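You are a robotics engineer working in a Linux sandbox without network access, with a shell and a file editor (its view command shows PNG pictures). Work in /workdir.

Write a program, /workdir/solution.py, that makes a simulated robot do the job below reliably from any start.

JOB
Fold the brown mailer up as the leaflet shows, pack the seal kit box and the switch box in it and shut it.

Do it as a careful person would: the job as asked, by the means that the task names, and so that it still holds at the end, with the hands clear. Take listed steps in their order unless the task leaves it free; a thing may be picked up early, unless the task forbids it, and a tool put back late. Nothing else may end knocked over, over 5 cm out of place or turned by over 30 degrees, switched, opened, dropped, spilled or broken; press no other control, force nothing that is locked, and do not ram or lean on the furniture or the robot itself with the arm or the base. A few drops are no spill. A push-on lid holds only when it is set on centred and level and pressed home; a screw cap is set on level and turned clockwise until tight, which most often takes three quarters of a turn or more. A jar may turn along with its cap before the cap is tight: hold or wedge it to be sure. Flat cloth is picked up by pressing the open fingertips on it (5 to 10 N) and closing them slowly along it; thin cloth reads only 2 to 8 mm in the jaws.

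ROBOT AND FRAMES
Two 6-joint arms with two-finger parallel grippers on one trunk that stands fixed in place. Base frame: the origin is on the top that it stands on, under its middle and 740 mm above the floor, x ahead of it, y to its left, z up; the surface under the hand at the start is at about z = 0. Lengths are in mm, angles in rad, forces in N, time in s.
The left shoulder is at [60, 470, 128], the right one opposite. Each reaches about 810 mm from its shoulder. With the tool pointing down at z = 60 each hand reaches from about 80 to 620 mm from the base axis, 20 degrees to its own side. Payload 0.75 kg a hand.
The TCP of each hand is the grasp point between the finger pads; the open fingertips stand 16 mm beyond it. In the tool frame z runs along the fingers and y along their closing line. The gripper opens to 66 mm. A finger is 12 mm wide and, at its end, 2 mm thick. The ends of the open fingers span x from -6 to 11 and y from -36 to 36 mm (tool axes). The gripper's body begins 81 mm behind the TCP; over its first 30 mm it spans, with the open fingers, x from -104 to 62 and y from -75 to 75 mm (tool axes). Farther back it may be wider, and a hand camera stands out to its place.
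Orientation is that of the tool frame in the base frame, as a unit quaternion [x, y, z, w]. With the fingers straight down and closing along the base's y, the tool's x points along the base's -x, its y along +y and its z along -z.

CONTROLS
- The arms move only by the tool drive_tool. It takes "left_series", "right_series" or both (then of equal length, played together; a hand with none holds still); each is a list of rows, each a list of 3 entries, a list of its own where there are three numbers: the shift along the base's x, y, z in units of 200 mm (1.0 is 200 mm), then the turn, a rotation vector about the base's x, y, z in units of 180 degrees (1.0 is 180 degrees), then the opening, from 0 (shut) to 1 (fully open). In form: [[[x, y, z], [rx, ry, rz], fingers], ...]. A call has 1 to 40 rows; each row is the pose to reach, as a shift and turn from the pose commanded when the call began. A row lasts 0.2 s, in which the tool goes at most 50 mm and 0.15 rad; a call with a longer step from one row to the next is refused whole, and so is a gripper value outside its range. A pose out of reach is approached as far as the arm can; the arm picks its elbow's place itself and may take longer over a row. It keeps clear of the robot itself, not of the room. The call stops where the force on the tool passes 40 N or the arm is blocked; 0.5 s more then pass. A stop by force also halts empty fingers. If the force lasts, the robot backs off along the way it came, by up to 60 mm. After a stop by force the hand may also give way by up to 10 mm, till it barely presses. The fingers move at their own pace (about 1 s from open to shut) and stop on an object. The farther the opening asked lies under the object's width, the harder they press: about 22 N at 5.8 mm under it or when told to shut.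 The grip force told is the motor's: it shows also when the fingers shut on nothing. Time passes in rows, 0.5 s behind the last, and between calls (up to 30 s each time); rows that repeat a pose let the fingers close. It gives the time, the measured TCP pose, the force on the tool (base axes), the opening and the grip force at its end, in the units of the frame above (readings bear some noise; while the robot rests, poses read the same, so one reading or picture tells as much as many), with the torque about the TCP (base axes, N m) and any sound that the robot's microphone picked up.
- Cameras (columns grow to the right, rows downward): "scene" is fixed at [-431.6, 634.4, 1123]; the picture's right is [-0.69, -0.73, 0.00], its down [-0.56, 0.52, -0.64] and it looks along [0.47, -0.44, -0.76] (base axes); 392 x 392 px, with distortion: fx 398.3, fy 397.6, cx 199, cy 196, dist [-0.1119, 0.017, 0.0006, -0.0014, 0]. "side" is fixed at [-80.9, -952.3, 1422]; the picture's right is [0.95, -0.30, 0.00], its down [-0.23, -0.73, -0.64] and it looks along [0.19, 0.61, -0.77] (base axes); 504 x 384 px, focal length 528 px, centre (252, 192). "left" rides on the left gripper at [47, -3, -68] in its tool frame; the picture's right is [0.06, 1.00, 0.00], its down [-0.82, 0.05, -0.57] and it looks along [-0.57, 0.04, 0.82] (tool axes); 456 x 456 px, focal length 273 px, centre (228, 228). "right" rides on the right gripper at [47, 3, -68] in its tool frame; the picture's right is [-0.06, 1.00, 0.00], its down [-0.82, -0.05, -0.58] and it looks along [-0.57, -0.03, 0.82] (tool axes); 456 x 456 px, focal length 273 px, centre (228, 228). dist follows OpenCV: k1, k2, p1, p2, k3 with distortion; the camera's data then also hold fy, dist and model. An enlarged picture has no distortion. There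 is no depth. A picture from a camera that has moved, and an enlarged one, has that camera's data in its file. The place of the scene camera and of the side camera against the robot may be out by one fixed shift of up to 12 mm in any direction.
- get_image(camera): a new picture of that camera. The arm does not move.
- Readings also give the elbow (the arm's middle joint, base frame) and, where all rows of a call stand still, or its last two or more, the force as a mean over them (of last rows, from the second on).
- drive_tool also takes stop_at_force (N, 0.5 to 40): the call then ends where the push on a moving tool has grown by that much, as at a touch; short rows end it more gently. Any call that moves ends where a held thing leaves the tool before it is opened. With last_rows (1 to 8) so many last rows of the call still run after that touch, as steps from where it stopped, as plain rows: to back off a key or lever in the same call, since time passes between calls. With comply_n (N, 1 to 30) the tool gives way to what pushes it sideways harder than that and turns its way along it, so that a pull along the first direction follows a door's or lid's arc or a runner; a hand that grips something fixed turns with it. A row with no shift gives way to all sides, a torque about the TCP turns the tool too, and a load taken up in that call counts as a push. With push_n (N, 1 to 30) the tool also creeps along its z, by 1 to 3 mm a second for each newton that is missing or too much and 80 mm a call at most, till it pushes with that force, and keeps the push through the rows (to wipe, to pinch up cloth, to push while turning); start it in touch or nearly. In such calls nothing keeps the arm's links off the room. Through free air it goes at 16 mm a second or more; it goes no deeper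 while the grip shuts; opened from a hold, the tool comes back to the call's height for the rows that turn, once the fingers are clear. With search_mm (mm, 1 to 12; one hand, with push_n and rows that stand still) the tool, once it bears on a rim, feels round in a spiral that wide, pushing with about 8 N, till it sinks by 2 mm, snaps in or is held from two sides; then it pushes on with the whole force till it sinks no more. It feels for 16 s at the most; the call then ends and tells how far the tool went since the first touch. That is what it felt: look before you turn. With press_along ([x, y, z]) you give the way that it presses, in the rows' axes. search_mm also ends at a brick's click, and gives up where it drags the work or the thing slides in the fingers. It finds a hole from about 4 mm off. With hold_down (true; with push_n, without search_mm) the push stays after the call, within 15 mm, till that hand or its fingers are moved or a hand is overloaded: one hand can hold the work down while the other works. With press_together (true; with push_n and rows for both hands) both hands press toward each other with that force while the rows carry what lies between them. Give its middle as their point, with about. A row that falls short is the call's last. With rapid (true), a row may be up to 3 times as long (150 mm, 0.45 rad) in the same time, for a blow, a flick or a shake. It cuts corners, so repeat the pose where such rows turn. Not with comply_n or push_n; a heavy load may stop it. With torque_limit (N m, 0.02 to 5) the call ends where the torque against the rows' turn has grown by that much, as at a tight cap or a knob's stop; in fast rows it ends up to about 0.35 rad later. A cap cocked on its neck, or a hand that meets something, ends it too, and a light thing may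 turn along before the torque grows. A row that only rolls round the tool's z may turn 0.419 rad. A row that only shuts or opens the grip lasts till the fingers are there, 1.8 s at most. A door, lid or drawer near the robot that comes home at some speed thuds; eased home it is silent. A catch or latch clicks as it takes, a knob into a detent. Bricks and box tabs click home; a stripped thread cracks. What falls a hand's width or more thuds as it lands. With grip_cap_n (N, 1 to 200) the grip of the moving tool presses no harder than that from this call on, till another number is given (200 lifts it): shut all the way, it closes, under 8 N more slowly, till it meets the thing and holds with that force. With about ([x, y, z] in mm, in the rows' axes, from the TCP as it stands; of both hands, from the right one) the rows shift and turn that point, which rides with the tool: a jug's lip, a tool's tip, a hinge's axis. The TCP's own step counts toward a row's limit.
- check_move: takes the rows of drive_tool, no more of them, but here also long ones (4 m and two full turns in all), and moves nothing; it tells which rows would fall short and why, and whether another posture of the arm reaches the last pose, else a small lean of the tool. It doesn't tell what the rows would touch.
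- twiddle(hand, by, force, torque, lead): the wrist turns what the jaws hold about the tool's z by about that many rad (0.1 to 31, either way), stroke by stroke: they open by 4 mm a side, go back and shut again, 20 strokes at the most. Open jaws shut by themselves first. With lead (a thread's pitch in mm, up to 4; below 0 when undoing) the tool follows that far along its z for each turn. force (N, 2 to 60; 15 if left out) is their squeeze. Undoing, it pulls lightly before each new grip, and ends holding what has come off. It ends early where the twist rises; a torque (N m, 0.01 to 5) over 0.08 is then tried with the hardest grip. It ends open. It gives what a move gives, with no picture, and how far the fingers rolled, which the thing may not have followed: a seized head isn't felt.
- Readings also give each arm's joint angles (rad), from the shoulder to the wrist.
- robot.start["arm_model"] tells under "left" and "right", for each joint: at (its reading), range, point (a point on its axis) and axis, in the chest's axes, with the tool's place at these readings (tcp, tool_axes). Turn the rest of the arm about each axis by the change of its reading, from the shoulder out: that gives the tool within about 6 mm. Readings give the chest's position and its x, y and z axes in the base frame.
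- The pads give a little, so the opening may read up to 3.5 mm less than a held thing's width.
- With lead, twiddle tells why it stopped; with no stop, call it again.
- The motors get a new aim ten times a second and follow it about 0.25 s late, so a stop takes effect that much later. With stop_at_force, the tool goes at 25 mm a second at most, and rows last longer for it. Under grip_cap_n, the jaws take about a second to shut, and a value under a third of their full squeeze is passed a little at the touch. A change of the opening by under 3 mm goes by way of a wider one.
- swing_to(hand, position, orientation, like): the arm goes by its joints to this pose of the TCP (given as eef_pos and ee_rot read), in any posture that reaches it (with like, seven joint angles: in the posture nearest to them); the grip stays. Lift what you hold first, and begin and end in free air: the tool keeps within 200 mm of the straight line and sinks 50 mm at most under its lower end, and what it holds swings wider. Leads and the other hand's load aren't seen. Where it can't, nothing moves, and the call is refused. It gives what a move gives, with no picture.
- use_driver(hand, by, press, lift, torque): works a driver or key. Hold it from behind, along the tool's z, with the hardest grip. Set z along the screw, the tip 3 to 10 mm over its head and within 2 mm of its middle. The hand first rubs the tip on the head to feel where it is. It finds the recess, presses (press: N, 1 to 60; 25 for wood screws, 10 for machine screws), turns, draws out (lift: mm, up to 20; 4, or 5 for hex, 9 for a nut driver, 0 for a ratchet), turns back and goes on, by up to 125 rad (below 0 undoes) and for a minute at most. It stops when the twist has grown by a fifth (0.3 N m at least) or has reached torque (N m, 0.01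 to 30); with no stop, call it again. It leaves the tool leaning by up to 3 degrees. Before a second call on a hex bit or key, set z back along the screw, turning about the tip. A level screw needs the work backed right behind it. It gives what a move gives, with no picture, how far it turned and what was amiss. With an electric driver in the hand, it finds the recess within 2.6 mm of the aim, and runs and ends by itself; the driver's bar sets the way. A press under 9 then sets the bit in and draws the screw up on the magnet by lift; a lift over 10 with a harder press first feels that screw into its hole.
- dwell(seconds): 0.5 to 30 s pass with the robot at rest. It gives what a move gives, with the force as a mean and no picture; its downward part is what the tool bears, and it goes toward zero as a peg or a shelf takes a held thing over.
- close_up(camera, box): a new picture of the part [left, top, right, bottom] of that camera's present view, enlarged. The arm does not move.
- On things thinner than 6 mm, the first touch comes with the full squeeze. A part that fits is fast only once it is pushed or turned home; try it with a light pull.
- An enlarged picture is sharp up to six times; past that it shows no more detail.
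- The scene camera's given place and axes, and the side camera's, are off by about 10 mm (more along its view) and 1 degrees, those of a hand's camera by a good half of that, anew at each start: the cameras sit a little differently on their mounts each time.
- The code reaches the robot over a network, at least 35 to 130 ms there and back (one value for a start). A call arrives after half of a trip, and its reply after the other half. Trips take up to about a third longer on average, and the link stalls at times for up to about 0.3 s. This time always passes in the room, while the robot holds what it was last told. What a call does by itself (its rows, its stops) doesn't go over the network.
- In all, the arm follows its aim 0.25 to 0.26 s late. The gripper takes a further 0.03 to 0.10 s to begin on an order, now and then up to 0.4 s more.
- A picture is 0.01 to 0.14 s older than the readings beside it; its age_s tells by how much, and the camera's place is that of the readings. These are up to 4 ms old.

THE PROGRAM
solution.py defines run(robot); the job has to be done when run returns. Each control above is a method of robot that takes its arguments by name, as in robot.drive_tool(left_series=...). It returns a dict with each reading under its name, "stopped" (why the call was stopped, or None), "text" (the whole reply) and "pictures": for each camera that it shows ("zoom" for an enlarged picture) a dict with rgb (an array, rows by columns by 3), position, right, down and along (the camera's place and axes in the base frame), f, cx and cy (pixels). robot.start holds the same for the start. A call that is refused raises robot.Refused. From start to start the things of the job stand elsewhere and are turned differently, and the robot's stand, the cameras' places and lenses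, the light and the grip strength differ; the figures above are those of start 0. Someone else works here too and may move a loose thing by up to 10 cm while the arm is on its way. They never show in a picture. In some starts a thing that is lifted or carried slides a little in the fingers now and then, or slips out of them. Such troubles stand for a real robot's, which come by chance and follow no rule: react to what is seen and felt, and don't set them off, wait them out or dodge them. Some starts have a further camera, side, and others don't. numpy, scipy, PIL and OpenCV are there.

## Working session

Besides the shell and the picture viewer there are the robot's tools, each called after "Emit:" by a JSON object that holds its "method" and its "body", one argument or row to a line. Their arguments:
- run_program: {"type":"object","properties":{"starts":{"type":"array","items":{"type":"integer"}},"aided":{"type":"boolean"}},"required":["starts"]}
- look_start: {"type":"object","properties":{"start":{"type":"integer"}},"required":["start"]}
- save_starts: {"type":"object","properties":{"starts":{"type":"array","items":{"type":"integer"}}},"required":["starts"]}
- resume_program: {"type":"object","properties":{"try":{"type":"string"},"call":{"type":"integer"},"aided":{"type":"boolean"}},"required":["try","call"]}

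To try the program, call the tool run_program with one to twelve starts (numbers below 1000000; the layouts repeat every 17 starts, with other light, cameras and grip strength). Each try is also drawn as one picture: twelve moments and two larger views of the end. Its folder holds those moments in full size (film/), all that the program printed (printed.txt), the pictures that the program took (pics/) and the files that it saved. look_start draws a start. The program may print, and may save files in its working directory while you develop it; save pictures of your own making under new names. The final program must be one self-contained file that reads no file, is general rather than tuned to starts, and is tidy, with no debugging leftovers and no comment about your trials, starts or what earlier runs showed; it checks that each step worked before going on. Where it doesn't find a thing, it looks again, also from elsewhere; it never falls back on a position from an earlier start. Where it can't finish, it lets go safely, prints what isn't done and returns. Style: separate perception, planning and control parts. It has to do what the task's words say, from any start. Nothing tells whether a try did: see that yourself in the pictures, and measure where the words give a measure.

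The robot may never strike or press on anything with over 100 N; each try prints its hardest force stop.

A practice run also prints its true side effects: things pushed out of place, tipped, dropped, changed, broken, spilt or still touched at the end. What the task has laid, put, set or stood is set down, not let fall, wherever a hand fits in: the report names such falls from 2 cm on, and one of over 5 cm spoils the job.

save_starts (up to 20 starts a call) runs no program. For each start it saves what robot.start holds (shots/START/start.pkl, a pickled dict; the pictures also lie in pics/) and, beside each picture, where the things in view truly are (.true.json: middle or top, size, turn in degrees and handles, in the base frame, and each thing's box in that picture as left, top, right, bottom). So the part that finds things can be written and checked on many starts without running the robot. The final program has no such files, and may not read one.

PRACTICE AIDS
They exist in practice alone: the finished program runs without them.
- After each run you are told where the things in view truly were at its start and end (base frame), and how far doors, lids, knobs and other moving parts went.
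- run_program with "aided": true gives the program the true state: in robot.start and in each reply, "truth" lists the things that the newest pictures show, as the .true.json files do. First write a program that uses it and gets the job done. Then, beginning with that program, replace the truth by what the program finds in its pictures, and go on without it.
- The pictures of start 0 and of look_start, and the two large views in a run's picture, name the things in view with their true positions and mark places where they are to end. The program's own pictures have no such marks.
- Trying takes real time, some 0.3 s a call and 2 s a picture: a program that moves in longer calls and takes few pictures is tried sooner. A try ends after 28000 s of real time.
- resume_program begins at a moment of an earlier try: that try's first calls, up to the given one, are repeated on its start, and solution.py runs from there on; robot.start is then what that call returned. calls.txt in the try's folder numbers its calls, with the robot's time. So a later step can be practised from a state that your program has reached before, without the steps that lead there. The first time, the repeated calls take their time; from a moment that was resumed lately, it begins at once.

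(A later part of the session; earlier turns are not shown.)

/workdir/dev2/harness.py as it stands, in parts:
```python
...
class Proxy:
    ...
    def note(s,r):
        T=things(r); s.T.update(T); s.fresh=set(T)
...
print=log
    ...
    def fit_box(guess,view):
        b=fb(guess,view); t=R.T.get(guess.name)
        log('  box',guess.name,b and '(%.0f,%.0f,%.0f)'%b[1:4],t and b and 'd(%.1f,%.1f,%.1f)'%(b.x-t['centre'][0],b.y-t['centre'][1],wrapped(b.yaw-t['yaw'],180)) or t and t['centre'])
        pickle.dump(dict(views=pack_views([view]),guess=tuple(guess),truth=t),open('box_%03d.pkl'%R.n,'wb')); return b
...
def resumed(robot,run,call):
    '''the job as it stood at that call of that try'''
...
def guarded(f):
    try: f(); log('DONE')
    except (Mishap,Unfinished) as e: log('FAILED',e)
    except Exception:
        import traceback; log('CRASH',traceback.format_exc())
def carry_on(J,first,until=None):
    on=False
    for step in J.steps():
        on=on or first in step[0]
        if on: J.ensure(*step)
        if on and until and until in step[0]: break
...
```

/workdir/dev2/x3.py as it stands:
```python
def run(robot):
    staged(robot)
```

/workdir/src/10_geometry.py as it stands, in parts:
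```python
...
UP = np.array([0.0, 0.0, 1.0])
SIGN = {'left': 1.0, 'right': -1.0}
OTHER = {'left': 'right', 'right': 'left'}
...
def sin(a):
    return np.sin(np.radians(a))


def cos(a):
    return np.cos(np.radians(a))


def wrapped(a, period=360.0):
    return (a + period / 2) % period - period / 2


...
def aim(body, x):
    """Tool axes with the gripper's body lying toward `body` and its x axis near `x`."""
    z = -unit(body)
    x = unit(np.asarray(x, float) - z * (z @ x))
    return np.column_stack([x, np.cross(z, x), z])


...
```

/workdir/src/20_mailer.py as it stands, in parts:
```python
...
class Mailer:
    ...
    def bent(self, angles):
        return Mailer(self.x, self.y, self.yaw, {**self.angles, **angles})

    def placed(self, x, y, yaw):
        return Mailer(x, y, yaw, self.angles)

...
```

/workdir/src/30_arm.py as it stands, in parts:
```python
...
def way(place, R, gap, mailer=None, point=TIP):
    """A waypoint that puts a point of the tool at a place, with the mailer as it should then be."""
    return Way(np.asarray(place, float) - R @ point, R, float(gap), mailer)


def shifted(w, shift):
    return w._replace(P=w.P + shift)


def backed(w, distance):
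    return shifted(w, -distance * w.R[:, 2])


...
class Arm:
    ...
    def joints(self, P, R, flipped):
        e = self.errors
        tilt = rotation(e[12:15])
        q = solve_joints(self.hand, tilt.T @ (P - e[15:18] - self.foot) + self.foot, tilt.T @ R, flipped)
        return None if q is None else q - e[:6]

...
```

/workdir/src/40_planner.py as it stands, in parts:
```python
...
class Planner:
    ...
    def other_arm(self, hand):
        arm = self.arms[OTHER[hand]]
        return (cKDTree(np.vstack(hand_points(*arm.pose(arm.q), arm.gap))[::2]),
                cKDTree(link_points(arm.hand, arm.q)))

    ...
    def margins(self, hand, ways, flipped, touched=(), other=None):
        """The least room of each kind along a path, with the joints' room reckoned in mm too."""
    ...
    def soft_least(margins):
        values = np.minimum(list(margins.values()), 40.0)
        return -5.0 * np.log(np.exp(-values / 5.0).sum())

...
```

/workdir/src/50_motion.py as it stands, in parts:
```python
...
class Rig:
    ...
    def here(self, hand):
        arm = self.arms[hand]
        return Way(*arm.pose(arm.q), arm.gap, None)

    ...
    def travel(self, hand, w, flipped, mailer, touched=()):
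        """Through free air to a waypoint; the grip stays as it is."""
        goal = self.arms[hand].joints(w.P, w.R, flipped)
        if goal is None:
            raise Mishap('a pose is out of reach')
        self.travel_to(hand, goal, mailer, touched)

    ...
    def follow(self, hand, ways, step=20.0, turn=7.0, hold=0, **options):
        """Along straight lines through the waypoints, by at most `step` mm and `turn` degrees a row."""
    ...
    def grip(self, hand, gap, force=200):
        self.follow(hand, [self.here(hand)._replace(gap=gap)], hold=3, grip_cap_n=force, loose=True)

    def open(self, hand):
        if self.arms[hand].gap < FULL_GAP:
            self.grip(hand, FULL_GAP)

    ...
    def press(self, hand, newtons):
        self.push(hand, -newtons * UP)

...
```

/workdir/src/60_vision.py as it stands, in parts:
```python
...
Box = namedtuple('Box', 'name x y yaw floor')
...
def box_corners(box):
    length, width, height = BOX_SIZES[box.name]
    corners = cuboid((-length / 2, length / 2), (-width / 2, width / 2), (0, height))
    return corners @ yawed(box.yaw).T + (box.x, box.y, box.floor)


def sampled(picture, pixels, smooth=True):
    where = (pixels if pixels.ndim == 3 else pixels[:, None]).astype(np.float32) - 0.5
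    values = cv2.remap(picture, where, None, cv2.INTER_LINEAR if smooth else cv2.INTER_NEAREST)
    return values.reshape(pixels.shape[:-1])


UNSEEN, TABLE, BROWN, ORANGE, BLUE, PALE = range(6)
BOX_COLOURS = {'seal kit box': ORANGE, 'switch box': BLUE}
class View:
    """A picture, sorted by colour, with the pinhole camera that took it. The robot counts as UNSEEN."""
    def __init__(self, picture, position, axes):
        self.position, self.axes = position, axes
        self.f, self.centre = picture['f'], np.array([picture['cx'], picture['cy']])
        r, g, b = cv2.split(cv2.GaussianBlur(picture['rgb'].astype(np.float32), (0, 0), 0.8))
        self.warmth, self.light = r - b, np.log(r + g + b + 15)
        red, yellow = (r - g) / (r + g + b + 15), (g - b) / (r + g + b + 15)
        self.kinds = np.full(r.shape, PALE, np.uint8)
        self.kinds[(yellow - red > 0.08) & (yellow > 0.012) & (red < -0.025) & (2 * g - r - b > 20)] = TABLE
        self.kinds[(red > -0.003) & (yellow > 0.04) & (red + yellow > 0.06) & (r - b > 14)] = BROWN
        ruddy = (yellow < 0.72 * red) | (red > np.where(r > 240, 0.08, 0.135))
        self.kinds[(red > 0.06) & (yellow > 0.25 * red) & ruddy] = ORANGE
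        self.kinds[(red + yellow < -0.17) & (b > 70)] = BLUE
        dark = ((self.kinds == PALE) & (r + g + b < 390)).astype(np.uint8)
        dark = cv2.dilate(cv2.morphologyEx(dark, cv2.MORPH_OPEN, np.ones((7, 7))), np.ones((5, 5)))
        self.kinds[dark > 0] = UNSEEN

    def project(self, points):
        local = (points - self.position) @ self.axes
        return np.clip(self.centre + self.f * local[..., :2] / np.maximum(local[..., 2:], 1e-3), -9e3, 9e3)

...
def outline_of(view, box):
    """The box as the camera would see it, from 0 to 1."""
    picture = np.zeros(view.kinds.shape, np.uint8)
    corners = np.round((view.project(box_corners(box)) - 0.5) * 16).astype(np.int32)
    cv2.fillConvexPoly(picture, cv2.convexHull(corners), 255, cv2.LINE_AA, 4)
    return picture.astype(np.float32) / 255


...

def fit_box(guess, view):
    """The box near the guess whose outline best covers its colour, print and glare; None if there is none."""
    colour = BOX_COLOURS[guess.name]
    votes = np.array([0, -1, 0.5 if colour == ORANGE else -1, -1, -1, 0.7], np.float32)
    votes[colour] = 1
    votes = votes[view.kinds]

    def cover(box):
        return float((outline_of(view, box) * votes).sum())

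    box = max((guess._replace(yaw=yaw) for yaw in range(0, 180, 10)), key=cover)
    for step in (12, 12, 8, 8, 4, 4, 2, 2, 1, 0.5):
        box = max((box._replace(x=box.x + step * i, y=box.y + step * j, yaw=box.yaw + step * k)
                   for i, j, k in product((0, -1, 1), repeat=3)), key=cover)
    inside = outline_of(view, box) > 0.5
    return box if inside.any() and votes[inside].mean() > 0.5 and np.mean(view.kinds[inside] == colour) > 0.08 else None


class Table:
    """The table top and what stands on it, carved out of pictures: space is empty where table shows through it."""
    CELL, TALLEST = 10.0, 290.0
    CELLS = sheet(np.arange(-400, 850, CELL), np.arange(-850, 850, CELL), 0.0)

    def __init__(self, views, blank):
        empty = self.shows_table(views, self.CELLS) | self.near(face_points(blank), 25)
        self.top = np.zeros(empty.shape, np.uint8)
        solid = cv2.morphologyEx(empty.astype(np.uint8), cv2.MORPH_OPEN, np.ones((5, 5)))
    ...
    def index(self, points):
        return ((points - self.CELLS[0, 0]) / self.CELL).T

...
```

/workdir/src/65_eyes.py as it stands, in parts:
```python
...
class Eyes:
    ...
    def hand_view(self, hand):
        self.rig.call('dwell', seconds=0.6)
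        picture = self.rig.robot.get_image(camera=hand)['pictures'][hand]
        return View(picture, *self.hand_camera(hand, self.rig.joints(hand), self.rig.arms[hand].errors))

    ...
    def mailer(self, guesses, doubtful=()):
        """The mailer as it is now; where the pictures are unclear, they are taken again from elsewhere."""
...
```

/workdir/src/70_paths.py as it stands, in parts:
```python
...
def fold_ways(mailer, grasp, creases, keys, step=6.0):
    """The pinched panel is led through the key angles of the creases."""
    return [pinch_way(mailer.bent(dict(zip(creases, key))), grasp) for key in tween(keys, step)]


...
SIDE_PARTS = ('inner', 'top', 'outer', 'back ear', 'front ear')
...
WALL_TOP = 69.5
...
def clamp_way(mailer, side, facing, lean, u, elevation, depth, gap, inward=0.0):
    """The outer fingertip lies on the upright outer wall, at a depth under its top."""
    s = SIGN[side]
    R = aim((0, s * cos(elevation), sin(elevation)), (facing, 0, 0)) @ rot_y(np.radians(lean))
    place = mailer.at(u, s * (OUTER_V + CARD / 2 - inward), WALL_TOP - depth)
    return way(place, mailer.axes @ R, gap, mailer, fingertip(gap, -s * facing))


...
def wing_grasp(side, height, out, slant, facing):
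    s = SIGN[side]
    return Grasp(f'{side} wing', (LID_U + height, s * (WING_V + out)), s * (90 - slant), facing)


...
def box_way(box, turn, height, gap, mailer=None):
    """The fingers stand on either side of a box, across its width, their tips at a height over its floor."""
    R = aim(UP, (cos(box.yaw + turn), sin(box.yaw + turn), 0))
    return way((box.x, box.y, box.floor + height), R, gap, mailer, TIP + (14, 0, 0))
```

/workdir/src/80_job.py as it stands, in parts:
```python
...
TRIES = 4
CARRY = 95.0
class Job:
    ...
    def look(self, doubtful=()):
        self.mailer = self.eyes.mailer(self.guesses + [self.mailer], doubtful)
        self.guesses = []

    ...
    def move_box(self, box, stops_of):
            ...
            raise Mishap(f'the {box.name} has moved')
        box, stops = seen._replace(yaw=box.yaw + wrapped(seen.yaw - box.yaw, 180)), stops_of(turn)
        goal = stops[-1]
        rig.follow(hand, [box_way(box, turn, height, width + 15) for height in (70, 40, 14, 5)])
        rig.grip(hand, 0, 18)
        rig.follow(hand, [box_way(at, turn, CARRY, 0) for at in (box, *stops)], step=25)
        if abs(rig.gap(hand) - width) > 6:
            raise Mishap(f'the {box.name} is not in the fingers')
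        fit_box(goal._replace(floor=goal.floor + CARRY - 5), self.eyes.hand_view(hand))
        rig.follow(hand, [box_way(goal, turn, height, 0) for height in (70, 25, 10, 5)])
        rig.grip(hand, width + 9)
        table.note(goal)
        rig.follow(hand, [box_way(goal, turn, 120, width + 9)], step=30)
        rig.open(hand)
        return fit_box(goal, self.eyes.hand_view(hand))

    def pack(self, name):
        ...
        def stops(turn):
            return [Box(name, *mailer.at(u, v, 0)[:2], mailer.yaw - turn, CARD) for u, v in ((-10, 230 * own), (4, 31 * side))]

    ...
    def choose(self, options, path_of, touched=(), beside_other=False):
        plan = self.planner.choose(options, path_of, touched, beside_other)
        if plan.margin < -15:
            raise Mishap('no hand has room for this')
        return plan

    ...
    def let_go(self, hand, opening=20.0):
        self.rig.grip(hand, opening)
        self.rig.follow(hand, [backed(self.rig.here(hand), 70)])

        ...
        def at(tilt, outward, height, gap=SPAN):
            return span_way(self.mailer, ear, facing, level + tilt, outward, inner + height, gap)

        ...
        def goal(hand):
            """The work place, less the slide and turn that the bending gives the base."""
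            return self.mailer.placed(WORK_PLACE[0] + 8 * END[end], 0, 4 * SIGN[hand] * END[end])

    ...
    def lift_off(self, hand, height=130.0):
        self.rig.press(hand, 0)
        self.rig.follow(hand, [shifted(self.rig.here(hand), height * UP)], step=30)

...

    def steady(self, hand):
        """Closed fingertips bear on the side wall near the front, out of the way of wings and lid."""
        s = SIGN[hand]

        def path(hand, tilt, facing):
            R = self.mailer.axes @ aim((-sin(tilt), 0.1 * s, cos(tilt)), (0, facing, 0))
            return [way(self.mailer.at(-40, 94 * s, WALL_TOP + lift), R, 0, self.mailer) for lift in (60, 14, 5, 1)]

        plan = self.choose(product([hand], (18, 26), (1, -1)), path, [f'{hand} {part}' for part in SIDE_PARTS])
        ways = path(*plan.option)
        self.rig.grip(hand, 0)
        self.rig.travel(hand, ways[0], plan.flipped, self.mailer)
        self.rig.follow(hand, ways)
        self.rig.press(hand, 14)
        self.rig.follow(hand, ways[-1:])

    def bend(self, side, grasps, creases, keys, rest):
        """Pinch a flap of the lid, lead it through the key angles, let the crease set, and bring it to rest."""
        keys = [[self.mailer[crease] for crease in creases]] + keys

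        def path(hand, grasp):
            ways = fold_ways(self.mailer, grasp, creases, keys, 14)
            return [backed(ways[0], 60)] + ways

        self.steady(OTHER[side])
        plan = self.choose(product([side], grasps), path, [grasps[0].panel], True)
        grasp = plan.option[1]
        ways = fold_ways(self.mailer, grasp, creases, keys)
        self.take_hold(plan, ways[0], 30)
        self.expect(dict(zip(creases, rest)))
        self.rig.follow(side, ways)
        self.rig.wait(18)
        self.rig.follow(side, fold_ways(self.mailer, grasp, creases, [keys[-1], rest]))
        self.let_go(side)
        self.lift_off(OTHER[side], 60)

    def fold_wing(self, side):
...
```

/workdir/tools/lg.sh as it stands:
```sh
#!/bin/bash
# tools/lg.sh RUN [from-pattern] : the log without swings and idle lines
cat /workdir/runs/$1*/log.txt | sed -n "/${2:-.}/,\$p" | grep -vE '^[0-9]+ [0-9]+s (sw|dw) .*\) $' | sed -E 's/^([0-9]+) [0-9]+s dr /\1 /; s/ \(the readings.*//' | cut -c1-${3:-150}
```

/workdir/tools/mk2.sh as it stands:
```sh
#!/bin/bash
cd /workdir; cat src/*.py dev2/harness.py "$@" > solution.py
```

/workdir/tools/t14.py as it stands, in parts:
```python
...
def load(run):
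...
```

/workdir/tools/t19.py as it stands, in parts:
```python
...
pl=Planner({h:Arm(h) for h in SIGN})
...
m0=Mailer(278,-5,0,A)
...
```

```bash
cd /workdir && python - <<'E'
p='src/80_job.py'; s=open(p).read()
s=s.replace("        self.steady(OTHER[side])\n","").replace("        self.lift_off(OTHER[side], 60)\n","").replace("((-10, 230 * own), (4, 31 * side))","((-8, 230 * own), (4, 30 * side))")
open(p,'w').write(s)
E
tools/mk2.sh dev2/x3.py; python tools/dry2.py 4 | sed -n '/packing the seal/,$p'; grep -n "^3[6-9][0-9]\|^4[0-9][0-9]\|####" /tmp/dry/log.txt | tail -32 | cut -c1-80
```

```text
#### packing the seal kit box at call 335
  plan ('right', 180)  -6 {'right wing': 0, 'right inner': 1, 'right top': 3, 'right front ear': 6, 'lid': 6, 'right outer': 7, 'tuck': 8, 'right back ear': 9} 0.0s
#### packing the switch box at call 347
  plan ('right', 0)  -3 {'left inner': 3, 'left top': 5, 'lid': 6, 'left front ear': 8, 'tuck': 8, 'left outer': 10, 'left back ear': 11} 0.0s
#### folding the left wing in at call 358
  plan ('left', Grasp(panel='left wing', point=(209.5, 131.0), slant=30.0, facing=1))  -4 {'tuck': -3, 'lid': 3} 0.2s
#### folding the right wing in at call 370
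  plan ('right', Grasp(panel='right wing', point=(209.5, -131.0), slant=-30.0, facing=-1))  -5 {'tuck': -3, 'lid': 3} 0.2s
#### folding the tuck in at call 382
  plan ('right', Grasp(panel='tuck', point=(285.0, -58.0), slant=-60.0, facing=-1)) flip -2 {'right wing': 0, 'wrist': 7} 0.4s
#### shutting the lid at call 394
  plan ('left', 1, 20)  14 {} 0.8s
DONE
time 927
423:380 830s sw l e12/2 F[0 0 1] g66.0/0
424:381 832s dr r e22/3 F[ 0 1 -1] g66.0/0
425:382 834s sw r e17/3 F[ 0 1 -1] g66.0/0
426:#### folding the tuck in at call 382
428:383 836s sw r e20/2 F[ 0 1 -1] g66.0/0
429:384 838s sw r e13/1 F[ 0 1 -1] g66.0/0
430:385 839s dr r e10/1 F[ 0 1 -1] g30.0/0
431:386 841s dr r e10/1 F[ 0 1 -1] g2.2/0
432:387 845s dr r e36/44 F[ 0 1 -1] g2.2/0
433:388 847s dr r e7/1 F[ 0 1 -1] g2.2/0
434:389 865s dw
435:390 868s dr r e22/3 F[ 0 1 -1] g2.2/0
436:391 869s dr r e22/3 F[ 0 1 -1] g20.0/0
437:392 871s dr r e9/1 F[ 0 1 -1] g20.0/0
438:393 872s dr r e9/1 F[ 0 1 -1] g66.0/0
439:394 874s sw r e5/1 F[ 0 1 -1] g66.0/0
440:#### shutting the lid at call 394
442:395 875s dr l e12/2 F[0 0 1] g57.8/0
443:396 877s sw l e9/2 F[0 0 1] g57.8/0
444:397 881s dr l e22/3 F[0 0 1] g54.6/0
445:398 883s dr l e21/3 F[0 0 1] g54.1/0
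446:399 885s dr l e20/3 F[0 0 1] g56.0/0
447:400 886s dr l e19/3 F[0 0 1] g53.1/0
448:401 887s dr l e19/3 F[0 0 1] g48.6/0
449:402 889s dr l e2/1 F[0 0 1] g45.5/0
450:403 890s dr l e2/0 F[0 0 1] g48.7/0
451:404 891s dr l e17/2 F[0 0 1] g66.0/0
452:405 894s dr l e10/1 F[0 0 1] g66.0/0
453:406 895s dr l e9/2 F[0 0 1] g66.0/0
454:407 925s dw
455:408 926s dr l e25/3 F[0 0 1] g66.0/0
456:409 928s sw l e17/3 F[0 0 1] g66.0/0
```

```bash
cd /workdir && cat > dev2/x4.py <<'E'
def run(robot):
    global TRIES; TRIES=3
    J,R=resumed(robot,'035_start4',352)
    def f():
        J.look(); carry_on(J,'lifting the left flap')
    guarded(f)
E
tools/mk2.sh dev2/x4.py
```

```text
(no output)
```

Emit:
{"method": "resume_program", "body": {
  "try": "035_start4",
  "call": 352,
  "aided": true
}}

```text
start 4: the program ran to its end; ended at 1039 s after 226 calls; force stops 0; side effects: none; picture: runs/046_start4/film.png
truly, at the start (base frame, mm): brown mailer middle [162.0, 155.0, 2.0], turned -86.0 degrees; seal kit box middle [463.0, -213.0, 10.0], turned 146.0 degrees; brown mailer inside top [166.0, 155.0, 3.0], turned -86.0 degrees; switch box middle [209.0, -170.0, 11.0], turned -57.0 degrees; brown mailer lid middle [351.0, 169.0, 2.0], turned to -0.0 degrees (shut 90.0, open 0.0); brown mailer tuck flap middle [441.0, 176.0, 2.0], turned to -0.0 degrees (shut 90.0, open 0.0); brown mailer right lid wing middle [360.0, 57.0, 2.0], turned to 0.0 degrees (shut 90.0, open 0.0); mailer leaflet middle [592.0, 127.0, 133.0], turned -91.0 degrees; brown mailer left lid wing middle [343.0, 281.0, 2.0], turned to 0.0 degrees (shut 90.0, open 0.0); brown mailer back wall middle [257.0, 162.0, 2.0], turned to -0.0 degrees (shut 90.0, open 0.0); brown mailer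 right back ear middle [265.0, 40.0, 2.0], turned to 0.0 degrees (shut 90.0, open 0.0); brown mailer left back ear middle [247.0, 284.0, 2.0], turned to 0.0 degrees (shut 90.0, open 0.0); brown mailer right inner wall middle [177.0, -51.0, 2.0], turned to 0.0 degrees (shut 90.0, open 0.0); brown mailer right wall top middle [175.0, -15.0, 2.0], turned to 0.0 degrees (shut 90.0, open 0.0); brown mailer right outer wall middle [172.0, 23.0, 2.0], turned to 0.0 degrees (shut 90.0, open 0.0); brown mailer left outer wall middle [152.0, 287.0, 2.0], turned to 0.0 degrees (shut 90.0, open 0.0)
truly, at the end (base frame, mm): brown mailer middle [405.0, -4.0, 2.0], turned -13.0 degrees; seal kit box middle [436.0, -8.0, 13.0], turned -102.0 degrees; brown mailer inside top [406.0, 0.0, 3.0], turned -13.0 degrees; switch box middle [375.0, 7.0, 14.0], turned 76.0 degrees; brown mailer left lid wing middle [313.0, 74.0, 131.0], turned to 35.0 degrees (shut 90.0, open 0.0); brown mailer tuck flap middle [423.0, 70.0, 219.0], turned to -0.0 degrees (shut 90.0, open 0.0); brown mailer left wall top middle [313.0, 18.0, 70.0], turned to 86.0 degrees (shut 90.0, open 0.0); brown mailer lid middle [422.0, 64.0, 129.0], turned to -0.0 degrees (shut 90.0, open 0.0); brown mailer left back ear middle [321.0, 53.0, 36.0], turned to 89.5 degrees (shut 90.0, open 0.0); brown mailer left outer wall middle [310.0, 18.0, 36.0], turned to 89.6 degrees (shut 90.0, open 0.0); brown mailer left inner wall middle [317.0, 17.0, 37.0], turned to 93.4 degrees (shut 90.0, open 0.0); brown mailer left front ear middle [305.0, -17.0, 35.0], turned to 89.5 degrees (shut 90.0, open 0.0); brown mailer front wall middle [391.0, -66.0, 35.0], turned to 87.3 degrees (shut 90.0, open 0.0); brown mailer back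 wall middle [420.0, 58.0, 36.0], turned to 86.2 degrees (shut 90.0, open 0.0); brown mailer right lid wing middle [531.0, 37.0, 130.0], turned to 1.4 degrees (shut 90.0, open 0.0)
truly, parts that move: brown mailer lid turns from 90 (shut) to 0 (open) degrees: -0 at the start, -0.3 to 5.9 on the way, -0 at the end; brown mailer tuck flap turns from 90 (shut) to 0 (open) degrees: -0 at the start, -0 to -0 on the way, -0 at the end; brown mailer right lid wing turns from 90 (shut) to 0 (open) degrees: 0 at the start, 0 to 1.5 on the way, 1.4 at the end; brown mailer left lid wing turns from 90 (shut) to 0 (open) degrees: 0 at the start, 0 to 78.2 on the way, 35 at the end; brown mailer back wall turns from 90 (shut) to 0 (open) degrees: -0 at the start, -0 to 87.6 on the way, 86.2 at the end; brown mailer right back ear turns from 90 (shut) to 0 (open) degrees: 0 at the start, 0 to 90.4 on the way, 89.5 at the end; brown mailer left back ear turns from 90 (shut) to 0 (open) degrees: 0 at the start, 0 to 90 on the way, 89.5 at the end; brown mailer right inner wall turns from 90 (shut) to 0 (open) degrees: 0 at the start, 0 to 109.6 on the way, 97 at the end
```

```bash
cd /workdir; tools/lg.sh 046 'rolling the left' 190 | grep -v ' sw ' | grep -E 'click|####|look|MISH|tilt' | head -12;  tools/lg.sh 046 'packing the seal' 190 | grep -v ' sw ' | grep -vE 'M\([-0-9,]*\) $' | head -120
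```

```text
#### rolling the left wall at call 414
440 l e4/0 F[-3 7 4] g8.6/28 M(276,-7,-0) lt=81 li=100 rfe=80 ro=23 NOTE ['heard: click, click']
  look M(279,-4,0) ba=88 li=-2 fr=88 lbe=90 lfe=90 lo=89 lt=90 li=88 rbe=76 rfe=80 ro=25 | d(3.9,4.8,0.9) lt=90/86 li=88/94 share 0.84 3.3s
#### rolling the right wall at call 459
482 r e3/1 F[-4 -7 4] g8.3/28 M(274,-8,-0) rt=80 ri=100 NOTE ['heard: click, click']
  look M(278,-3,1) ba=87 li=-3 fr=87 lbe=90 lfe=90 lo=89 lt=89 li=87 rbe=89 rfe=89 ro=89 rt=90 ri=90 | d(3.8,4.6,0.9) li=87/93 rt=90/82 ri=90/97 share 0.82 3.0s
#### packing the seal kit box at call 501
  look M(278,-3,0) ba=87 li=-2 fr=87 lbe=89 lfe=90 lo=89 lt=89 li=87 rbe=88 rfe=89 ro=89 rt=90 ri=90 | d(3.5,4.9,0.7) li=87/93 rt=90/82 ri=90/97 share 0.84 0.4s
#### packing the switch box at call 527
  look M(278,-3,1) ba=87 fr=87 lbe=89 lfe=89 lo=89 lt=89 li=87 rbe=86 rfe=88 ro=89 rt=90 ri=90 | d(3.4,4.9,0.9) li=87/93 rt=90/82 ri=90/97 share 0.83 0.4s
#### folding the left wing in at call 552
556 l e56/77 F[-1 5 -1] g1.9/28 M(388,-23,62) li=6 lw=15 tilt6 z13
#### packing the seal kit box at call 501
  box seal kit box (470,-206,147) d(7.5,7.0,1.0)
  plan ('right', 180)  -5 {'right wing': 1, 'right inner': 2, 'right top': 4, 'right front ear': 6, 'right outer': 8, 'lid': 10, 'right back ear': 10} 0.0s
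  box seal kit box (470,-206,146) d(6.5,7.0,0.5)
  box seal kit box (283,-33,0) d(4.7,5.4,0.5)
  box seal kit box (278,-33,0) d(-0.3,5.4,0.0)
  look M(278,-3,0) ba=87 li=-2 fr=87 lbe=89 lfe=90 lo=89 lt=89 li=87 rbe=88 rfe=89 ro=89 rt=90 ri=90 | d(3.5,4.9,0.7) li=87/93 rt=90/82 ri=90/97 share 0.84 0.4s
#### packing the switch box at call 527
  box switch box (328,-342,-0) d(8.5,4.5,-0.5)
  plan ('right', 0)  -1 {'left inner': 3, 'left top': 6, 'left front ear': 8, 'lid': 9, 'left outer': 10, 'left back ear': 12} 0.0s
  box switch box (327,-341,0) d(8.0,5.0,0.5)
  box switch box (276,27,0) d(-2.4,6.2,0.0)
  box switch box (293,28,-2) d(13.6,6.2,-1.5)
  look M(278,-3,1) ba=87 fr=87 lbe=89 lfe=89 lo=89 lt=89 li=87 rbe=86 rfe=88 ro=89 rt=90 ri=90 | d(3.4,4.9,0.9) li=87/93 rt=90/82 ri=90/97 share 0.83 0.4s
#### folding the left wing in at call 552
  plan ('left', Grasp(panel='left wing', point=(209.5, 131.0), slant=30.0, facing=1))  -4 {'tuck': -3, 'lid': 3} 0.2s
556 l e56/77 F[-1 5 -1] g1.9/28 M(388,-23,62) li=6 lw=15 tilt6 z13
557 l e2/1 F[-4 8 -2] g1.9/28 M(416,-12,76) lw=78 tilt16 z28
558 1004s dw M(417,-12,76)  tilt16 z28
559 l e3/1 F[ 1 -5 2] g1.7/28 M(406,-5,77) li=2 lw=20 tilt2 z5
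560 l e2/0 F[ 1 -5 1] g20.0/0 M(406,-4,77) li=0 lw=34
  look M(381,45,-13) ba=85 li=95 tu=79 fr=96 lbe=89 lfe=78 lo=120 lt=108 li=87 rw=77 rbe=82 rfe=87 ro=89 rt=96 ri=90 | d(-24.5,48.8,-89.6) li=95/-0 tu=79/-0 fr=96/87 lw=-1/35 lfe=78/90 lo=12
  look M(445,30,-12) ba=97 li=76 tu=25 lbe=89 lfe=30 lo=132 lt=102 li=87 rw=132 rbe=96 rfe=84 ro=89 rt=84 | d(39.7,34.2,-88.9) ba=97/86 li=76/-0 tu=25/-0 fr=-0/87 lw=-1/35 lfe=30/90 lo=132/9
FAILED the mailer is not where or how it should be
```

```bash
cd /workdir && ls runs/046_start4/box_* && cat tools/ld.py && cat > tools/t21.py <<'E'
import sys,glob,pickle
exec(''.join(open(f).read() for f in sorted(glob.glob('/workdir/src/*.py'))))
def unpack(v):
    pic=dict(rgb=cv2.imdecode(v['png'],1),f=v['f'],cx=v['c'][0],cy=v['c'][1]); w=View(pic,v['position'],v['axes']); w.rgb=pic['rgb']; return w
ims=[]
COL=np.array([(0,0,0),(0,120,0),(60,110,160),(0,100,255),(255,80,0),(255,255,255)],np.uint8)
for f in sys.argv[1:]:
    d=pickle.load(open(f,'rb')); v=unpack(d['views'][0]); g=Box(*d['guess']); b=fit_box(g,v); t=d['truth']
    im=v.rgb[...,::-1].copy(); k=COL[v.kinds]
    if b:
        for I in (im,k): cv2.polylines(I,[cv2.convexHull(np.round(v.project(box_corners(b))).astype(np.int32))],True,(0,255,255),1)
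        print(f[-11:],'fit %.1f %.1f %.1f'%b[1:4],'d %.1f %.1f %.1f'%(b.x-t['centre'][0],b.y-t['centre'][1],wrapped(b.yaw-t['yaw'],180)),t['centre'])
    ims.append(cv2.resize(np.vstack([im,k]),None,fx=.66,fy=.66,interpolation=cv2.INTER_AREA))
cv2.imwrite('/workdir/view/a.png',np.hstack(ims))
E
python tools/t21.py $(ls runs/046_start4/box_* | sed -n '3,4p;7,8p')
```

```text
runs/046_start4/box_504.pkl
runs/046_start4/box_507.pkl
runs/046_start4/box_513.pkl
runs/046_start4/box_519.pkl
runs/046_start4/box_530.pkl
runs/046_start4/box_533.pkl
runs/046_start4/box_538.pkl
runs/046_start4/box_544.pkl
import sys,glob,pickle,time
exec(open('/workdir/tools/vz.py').read())
def unpack(vs):
    out=[]
    for d in vs:
        rgb=cv2.imdecode(d['png'],1); v=View(dict(rgb=rgb,f=d['f'],cx=d['c'][0],cy=d['c'][1]),d['position'],d['axes']); v.rgb=rgb; out.append(v)
    return out
PAL=np.array([(0,0,0),(0,140,0),(60,120,170),(0,100,255),(255,80,0),(220,220,220)],np.uint8)
def sheet_of(ims,cols,size=None):
    ims=[cv2.resize(i,size) if size else i for i in ims]; h=max(i.shape[0] for i in ims); w=max(i.shape[1] for i in ims)
    out=np.zeros((h*((len(ims)-1)//cols+1),w*cols,3),np.uint8)
    for k,i in enumerate(ims): out[h*(k//cols):h*(k//cols)+i.shape[0],w*(k%cols):w*(k%cols)+i.shape[1]]=i
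    cv2.imwrite('/workdir/view/a.png',out)
box_513.pkl fit 282.7 -32.6 0.5 d 4.7 5.4 0.5 [278.0, -38.0, 104.0]
box_519.pkl fit 277.7 -32.6 0.0 d -0.3 5.4 0.0 [278.0, -38.0, 13.0]
box_538.pkl fit 275.6 27.2 0.0 d -2.4 6.2 0.0 [278.0, 21.0, 106.0]
box_544.pkl fit 292.6 28.2 -1.5 d 13.6 6.2 -1.5 [279.0, 22.0, 14.0]
```

View /workdir/view/a.png

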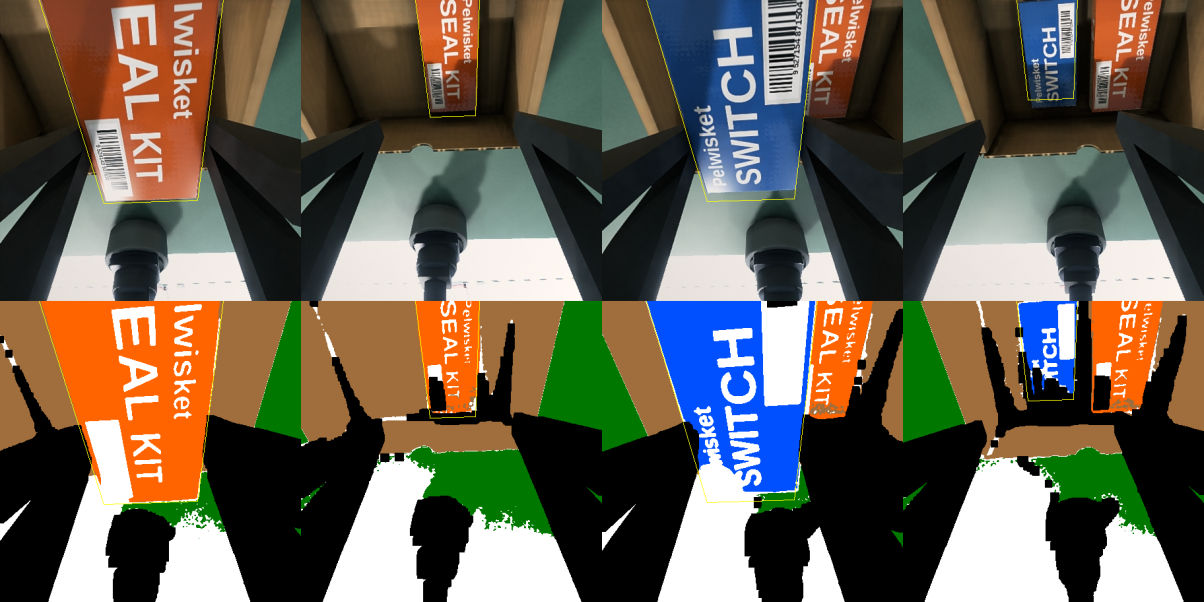

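```bash
cd /workdir && python - <<'E'
p='src/60_vision.py'; s=open(p).read()
s=s.replace("        self.kinds = np.full(r.shape, PALE, np.uint8)\n","        self.tints = {ORANGE: red, BLUE: -red - yellow}\n        self.kinds = np.full(r.shape, PALE, np.uint8)\n")
s=s.replace("self.kinds[(red + yellow < -0.17) & (b > 70)] = BLUE","self.kinds[(red + yellow < -0.17) & ((b > 70) | (yellow < -0.1))] = BLUE")
a=s.index("def fit_box("); b=s.index("class Table:")
s=s[:a]+'''def rim_contrast(view, box):
    """How much of the box's outline has more of its colour just inside than just outside."""
    corners, total = cv2.convexHull(view.project(box_corners(box)).astype(np.float32))[:, 0], 0.0
    for a, b in zip(corners, np.roll(corners, -1, 0)):
        length = min(np.linalg.norm(b - a), 2000)
        pixels, out = np.linspace(a, b, int(length / 2) + 2), (b - a)[::-1] * (1.2, -1.2) / (length + 1e-6)
        inside, outside = (sampled(view.tints[BOX_COLOURS[box.name]], pixels + k * out) for k in (-1, 1))
        total += (np.tanh((inside - outside) / 0.1) * (inside > 0.09)).mean() * length
    return total


def climbed(box, score, steps):
    for step in steps:
        box = max((box._replace(x=box.x + step * i, y=box.y + step * j, yaw=box.yaw + step * k)
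                   for i, j, k in product((0, -1, 1), repeat=3)), key=score)
    return box


def fit_box(guess, view):
    """The box near the guess whose outline best covers its colour, print and glare; None if there is none."""
    colour = BOX_COLOURS[guess.name]
    votes = np.array([0, -1, 0.5 if colour == ORANGE else -1, -1, -1, 0.7], np.float32)
    votes[colour] = 1
    votes = votes[view.kinds]

    def cover(box):
        return float((outline_of(view, box) * votes).sum())

    def contrast(box):
        return rim_contrast(view, box)

    box = climbed(max((guess._replace(yaw=yaw) for yaw in range(0, 180, 10)), key=cover), cover, (12, 12, 8, 8, 4, 4, 2, 2, 1))
    for _ in range(2):
        box = climbed(box, contrast, (1, 0.5))
        box = max((box._replace(x=box.x + d * cos(box.yaw), y=box.y + d * sin(box.yaw)) for d in np.arange(-14, 14.1, 0.5)),
                  key=contrast)
    inside = outline_of(view, box) > 0.5
    return box if inside.any() and votes[inside].mean() > 0.5 and np.mean(view.kinds[inside] == colour) > 0.08 else None


'''+s[b:]
open(p,'w').write(s)
E
python tools/t21.py $(ls runs/046_start4/box_*); cat tools/t15.py
```

```text
box_504.pkl fit 471.0 -205.5 147.5 d 8.0 7.5 1.5 [463.0, -213.0, 10.0]
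box_507.pkl fit 470.6 -206.2 147.0 d 7.6 6.8 1.0 [463.0, -213.0, 10.0]
box_513.pkl fit 284.2 -32.6 0.0 d 6.2 5.4 0.0 [278.0, -38.0, 104.0]
box_519.pkl fit 281.7 -32.1 0.5 d 3.7 5.9 0.5 [278.0, -38.0, 13.0]
box_530.pkl fit 328.0 -342.0 0.0 d 9.0 4.0 0.0 [319.0, -346.0, 11.0]
box_533.pkl fit 326.5 -341.5 1.0 d 7.5 4.5 1.0 [319.0, -346.0, 11.0]
box_538.pkl fit 282.1 26.8 1.0 d 4.1 5.8 1.0 [278.0, 21.0, 106.0]
box_544.pkl fit 283.6 26.7 1.0 d 4.6 4.7 1.0 [279.0, 22.0, 14.0]
exec(open('/workdir/tools/ld.py').read())
for f in sorted(glob.glob(f'/workdir/runs/03[1-5]_start*/box_*.pkl')):
    d=pickle.load(open(f,'rb')); v=unpack(d['views'])[0]; b=fit_box(Box(*d['guess']),v); t=d['truth']
    print(f[14:],b and (b.name[:4],np.round([b.x-t['centre'][0],b.y-t['centre'][1],wrapped(b.yaw-t['yaw'],180)],1),round(np.mean(v.kinds[outline_of(v,b)>.5]==BOX_COLOURS[b.name]),2)))
for f in sorted(glob.glob(f'/workdir/runs/032_start*/calib.pkl')):
    d=pickle.load(open(f,'rb')); vs=unpack(d['views'])
    print([(spot_box(n,vs,Table.CELLS,0)[1:3],d['T'][n]['centre'][:2]) for n in BOX_SIZES].__repr__().replace('np.float64',''))
exec(open('/workdir/tools/layouts.py').read().split("if __name__")[0])
for s in range(17):
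    T=truth(s); o=''
    for n in BOX_SIZES:
        if n not in T: o+=' ?'; continue
        c=np.array(T[n]['centre'][:2]); h=min(SIGN,key=lambda h:np.linalg.norm(c-shoulder(h)[:2])); d=c-shoulder(h)[:2]
        o+=' | %s %s r=%d rel=%d'%(c.astype(int),h,np.linalg.norm(d),wrapped(T[n]['yaw']-np.degrees(np.arctan2(d[1],d[0])),180))
    print(s,T['brown mailer']['centre'][:2],int(wrapped(T['brown mailer']['yaw']+90)),T.get('mailer leaflet',{}).get('centre',[0,0])[:2],o)
```

```bash
cd /workdir && cat > tools/t20.py <<'E'
exec(open('/workdir/tools/t19.py').read().split("if __name__")[0])
for y in (-15,0,15):
 for other in (0,94):
  m=m0.placed(278,y,0).bent({'right wing':other}); res=[]
  for facing,lean,u in product((1,-1),(25,35,45,55),(-36,)):
    w=clamp_way(m,'right',facing,-lean*facing,u,90,22,10)
    if w.R[0,2]<0: w=clamp_way(m,'right',facing,lean*facing,u,90,22,10)
    for fl in (0,1):
        W=pl.margins('right',[backed(w._replace(gap=30),70),w],fl,[f'right {p}' for p in SIDE_PARTS]); a=pl.soft_least(W)
        if a<-12: continue
        pl.arms['right'].q=pl.arms['right'].joints(w.P,w.R,fl); pl.arms['right'].gap=10
        ws=fold_ways(m,wing_grasp('left',80,44,60,1),['lid','left wing','tuck'],[(0,0,0),(12,90,0),(22,155,-12)],15)
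        b=pl.margins('left',ws,0,['left wing'],pl.other_arm('left'))['other arm']
        res.append((min(a,b),facing,lean,fl,int(b),{k:int(v) for k,v in W.items() if v<15}))
  res.sort(key=lambda t:-t[0]); print(y,other)
  for r in res[:3]: print('   %.0f'%r[0],r[1:])
E
python tools/t20.py
```

```text
-15 0
   -2 (-1, 35, 0, -1, {'front': -2})
   -2 (-1, 35, 1, -1, {'front': -2})
   -3 (1, 35, 0, 5, {'front': -2})
-15 94
   -2 (-1, 35, 0, -1, {'front': -2})
   -2 (-1, 35, 1, -1, {'front': -2})
   -3 (1, 35, 0, 5, {'front': -2})
0 0
   -2 (-1, 35, 0, -1, {'front': -2})
   -2 (-1, 35, 1, -1, {'front': -2})
   -3 (1, 35, 0, 5, {'front': -2})
0 94
   -2 (-1, 35, 0, -1, {'front': -2})
   -2 (-1, 35, 1, -1, {'front': -2})
   -3 (1, 35, 0, 5, {'front': -2})
15 0
   -2 (-1, 35, 0, -1, {'front': -2})
   -2 (-1, 35, 1, -1, {'front': -2})
   -3 (1, 35, 0, 5, {'front': -2})
15 94
   -2 (-1, 35, 0, -1, {'front': -2})
   -2 (-1, 35, 1, -1, {'front': -2})
   -3 (1, 35, 0, 5, {'front': -2})
```

```bash
cd /workdir && python - <<'E'
p='src/80_job.py'; s=open(p).read()
a=s.index("    def steady("); b=s.index("    def bend(")
s=s[:a]+'''    def steady(self, hand):
        """From the side, closed fingers bear on the top of a side wall, out of the way of wings and lid."""
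        s = SIGN[hand]

        def path(hand, slope, facing):
            R = self.mailer.axes @ aim((0, s * cos(slope), sin(slope)), facing * UP)
            return [way(self.mailer.at(-32, 88 * s, WALL_TOP + 5 + lift), R, 0, self.mailer) for lift in (60, 14, 5, 0)]

        plan = self.choose(product([hand], (32, 38), (1, -1)), path, [f'{hand} {part}' for part in SIDE_PARTS])
        ways = path(*plan.option)
        self.rig.grip(hand, 0)
        self.rig.travel(hand, ways[0], plan.flipped, self.mailer)
        self.rig.follow(hand, ways)
        self.rig.press(hand, 14)
        self.rig.follow(hand, ways[-1:])

'''+s[b:]
s=s.replace("        plan = self.choose(product([side], grasps), path, [grasps[0].panel], True)","        self.steady(OTHER[side])\n        plan = self.choose(product([side], grasps), path, [grasps[0].panel], True)")
s=s.replace("[keys[-1], rest]))\n        self.let_go(side)\n","[keys[-1], rest]))\n        self.let_go(side)\n        self.lift_off(OTHER[side], 60)\n")
s=s.replace('''        fit_box(goal._replace(floor=goal.floor + CARRY - 5), self.eyes.hand_view(hand))
        rig.follow(hand, [box_way(goal, turn, height, 0) for height in (70, 25, 10, 5)])
        rig.grip(hand, width + 9)
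        table.note(goal)
        rig.follow(hand, [box_way(goal, turn, 120, width + 9)], step=30)
''','''        held = fit_box(goal._replace(floor=goal.floor + CARRY - 5), self.eyes.hand_view(hand)) or goal
        along = rig.here(hand).R[:, 0]
        slid = np.clip((held.x - goal.x, held.y - goal.y, 0) @ along, -8, 18) * along
        rig.follow(hand, [shifted(box_way(goal, turn, height, 0), -slid) for height in (CARRY, 70, 25, 10, 5)])
        rig.grip(hand, width + 9)
        table.note(goal)
        rig.follow(hand, [shifted(rig.here(hand), 115 * UP)], step=30)
''')
open(p,'w').write(s)
E
tools/mk2.sh dev2/x3.py; python tools/dry2.py 4 | sed -n '/folding the left wing/,$p'; ls runs/046_start4/state*
cat > dev2/x4.py <<'E'
def run(robot):
    global TRIES; TRIES=2
    J,R=resumed(robot,'046_start4',552)
    def f():
        carry_on(J,'folding the left wing')
    guarded(f)
E
tools/mk2.sh dev2/x4.py
```

```text
#### folding the left wing in at call 358
  plan ('right', 32, 1)  17 {} 0.0s
  plan ('left', Grasp(panel='left wing', point=(209.5, 131.0), slant=30.0, facing=1))  -4 {'tuck': -3, 'lid': 3} 0.2s
#### folding the right wing in at call 376
  plan ('left', 32, -1)  19 {} 0.1s
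  plan ('right', Grasp(panel='right wing', point=(209.5, -131.0), slant=-30.0, facing=-1))  -5 {'tuck': -3, 'lid': 3} 0.2s
#### folding the tuck in at call 394
  plan ('left', 32, -1)  18 {} 0.1s
  plan ('right', Grasp(panel='tuck', point=(285.0, -58.0), slant=-60.0, facing=-1)) flip -2 {'right wing': 0, 'wrist': 7} 0.2s
#### shutting the lid at call 413
  plan ('left', 1, 20)  14 {} 0.5s
DONE
time 956
runs/046_start4/state_358.pkl
runs/046_start4/state_386.pkl
runs/046_start4/state_414.pkl
runs/046_start4/state_459.pkl
runs/046_start4/state_501.pkl
runs/046_start4/state_527.pkl
runs/046_start4/state_552.pkl
```

Emit:
{"method": "resume_program", "body": {
  "try": "046_start4",
  "call": 552,
  "aided": true
}}

```text
start 4: the program ran to its end; ended at 1288 s after 128 calls; force stops 0; side effects: none; picture: runs/047_start4/film.png
truly, at the start (base frame, mm): brown mailer middle [162.0, 155.0, 2.0], turned -86.0 degrees; seal kit box middle [463.0, -213.0, 10.0], turned 146.0 degrees; brown mailer inside top [166.0, 155.0, 3.0], turned -86.0 degrees; switch box middle [209.0, -170.0, 11.0], turned -57.0 degrees; brown mailer lid middle [351.0, 169.0, 2.0], turned to -0.0 degrees (shut 90.0, open 0.0); brown mailer tuck flap middle [441.0, 176.0, 2.0], turned to -0.0 degrees (shut 90.0, open 0.0); brown mailer right lid wing middle [360.0, 57.0, 2.0], turned to 0.0 degrees (shut 90.0, open 0.0); mailer leaflet middle [592.0, 127.0, 133.0], turned -91.0 degrees; brown mailer left lid wing middle [343.0, 281.0, 2.0], turned to 0.0 degrees (shut 90.0, open 0.0); brown mailer back wall middle [257.0, 162.0, 2.0], turned to -0.0 degrees (shut 90.0, open 0.0); brown mailer right back ear middle [265.0, 40.0, 2.0], turned to 0.0 degrees (shut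 90.0, open 0.0); brown mailer left back ear middle [247.0, 284.0, 2.0], turned to 0.0 degrees (shut 90.0, open 0.0); brown mailer right inner wall middle [177.0, -51.0, 2.0], turned to 0.0 degrees (shut 90.0, open 0.0); brown mailer right wall top middle [175.0, -15.0, 2.0], turned to 0.0 degrees (shut 90.0, open 0.0); brown mailer right outer wall middle [172.0, 23.0, 2.0], turned to 0.0 degrees (shut 90.0, open 0.0); brown mailer left outer wall middle [152.0, 287.0, 2.0], turned to 0.0 degrees (shut 90.0, open 0.0)
truly, at the end (base frame, mm): brown mailer middle [311.0, -9.0, 2.0], turned -92.0 degrees; seal kit box middle [314.0, -48.0, 13.0], turned 180.0 degrees; brown mailer inside top [315.0, -9.0, 3.0], turned -92.0 degrees; switch box middle [317.0, 19.0, 14.0], turned -2.0 degrees; brown mailer tuck flap middle [241.0, -7.0, 136.0], turned to 32.8 degrees (shut 90.0, open 0.0); brown mailer right lid wing middle [304.0, -96.0, 82.0], turned to 88.7 degrees (shut 90.0, open 0.0); brown mailer left lid wing middle [309.0, 77.0, 82.0], turned to 91.8 degrees (shut 90.0, open 0.0); brown mailer right wall top middle [308.0, -104.0, 69.0], turned to 94.3 degrees (shut 90.0, open 0.0); brown mailer left wall top middle [314.0, 86.0, 69.0], turned to 94.3 degrees (shut 90.0, open 0.0); brown mailer lid middle [321.0, -9.0, 103.0], turned to 55.2 degrees (shut 90.0, open 0.0); brown mailer right front ear middle [273.0, -103.0, 35.0], turned to 89.5 degrees (shut 90.0, open 0.0); brown mailer right outer wall middle [308.0, -107.0, 36.0], turned to 89.6 degrees (shut 90.0, open 0.0); brown mailer left front ear middle [279.0, 87.0, 35.0], turned to 89.5 degrees (shut 90.0, open 0.0); brown mailer right inner wall middle [308.0, -100.0, 36.0], turned to 85.0 degrees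 (shut 90.0, open 0.0); brown mailer left outer wall middle [314.0, 90.0, 36.0], turned to 89.6 degrees (shut 90.0, open 0.0); brown mailer left inner wall middle [314.0, 82.0, 36.0], turned to 85.1 degrees (shut 90.0, open 0.0)
truly, parts that move: brown mailer lid turns from 90 (shut) to 0 (open) degrees: -0 at the start, -3.1 to 87.4 on the way, 55.2 at the end; brown mailer tuck flap turns from 90 (shut) to 0 (open) degrees: -0 at the start, -28.8 to 98 on the way, 32.8 at the end; brown mailer right lid wing turns from 90 (shut) to 0 (open) degrees: 0 at the start, 0 to 148.4 on the way, 88.7 at the end; brown mailer left lid wing turns from 90 (shut) to 0 (open) degrees: 0 at the start, 0 to 153.7 on the way, 91.8 at the end; brown mailer back wall turns from 90 (shut) to 0 (open) degrees: -0 at the start, -0 to 91.1 on the way, 91.1 at the end; brown mailer right back ear turns from 90 (shut) to 0 (open) degrees: 0 at the start, 0 to 91.6 on the way, 89.6 at the end; brown mailer left back ear turns from 90 (shut) to 0 (open) degrees: 0 at the start, 0 to 90 on the way, 89.6 at the end; brown mailer right inner wall turns from 90 (shut) to 0 (open) degrees: 0 at the start, 0 to 109.4 on the way, 85 at the end
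```

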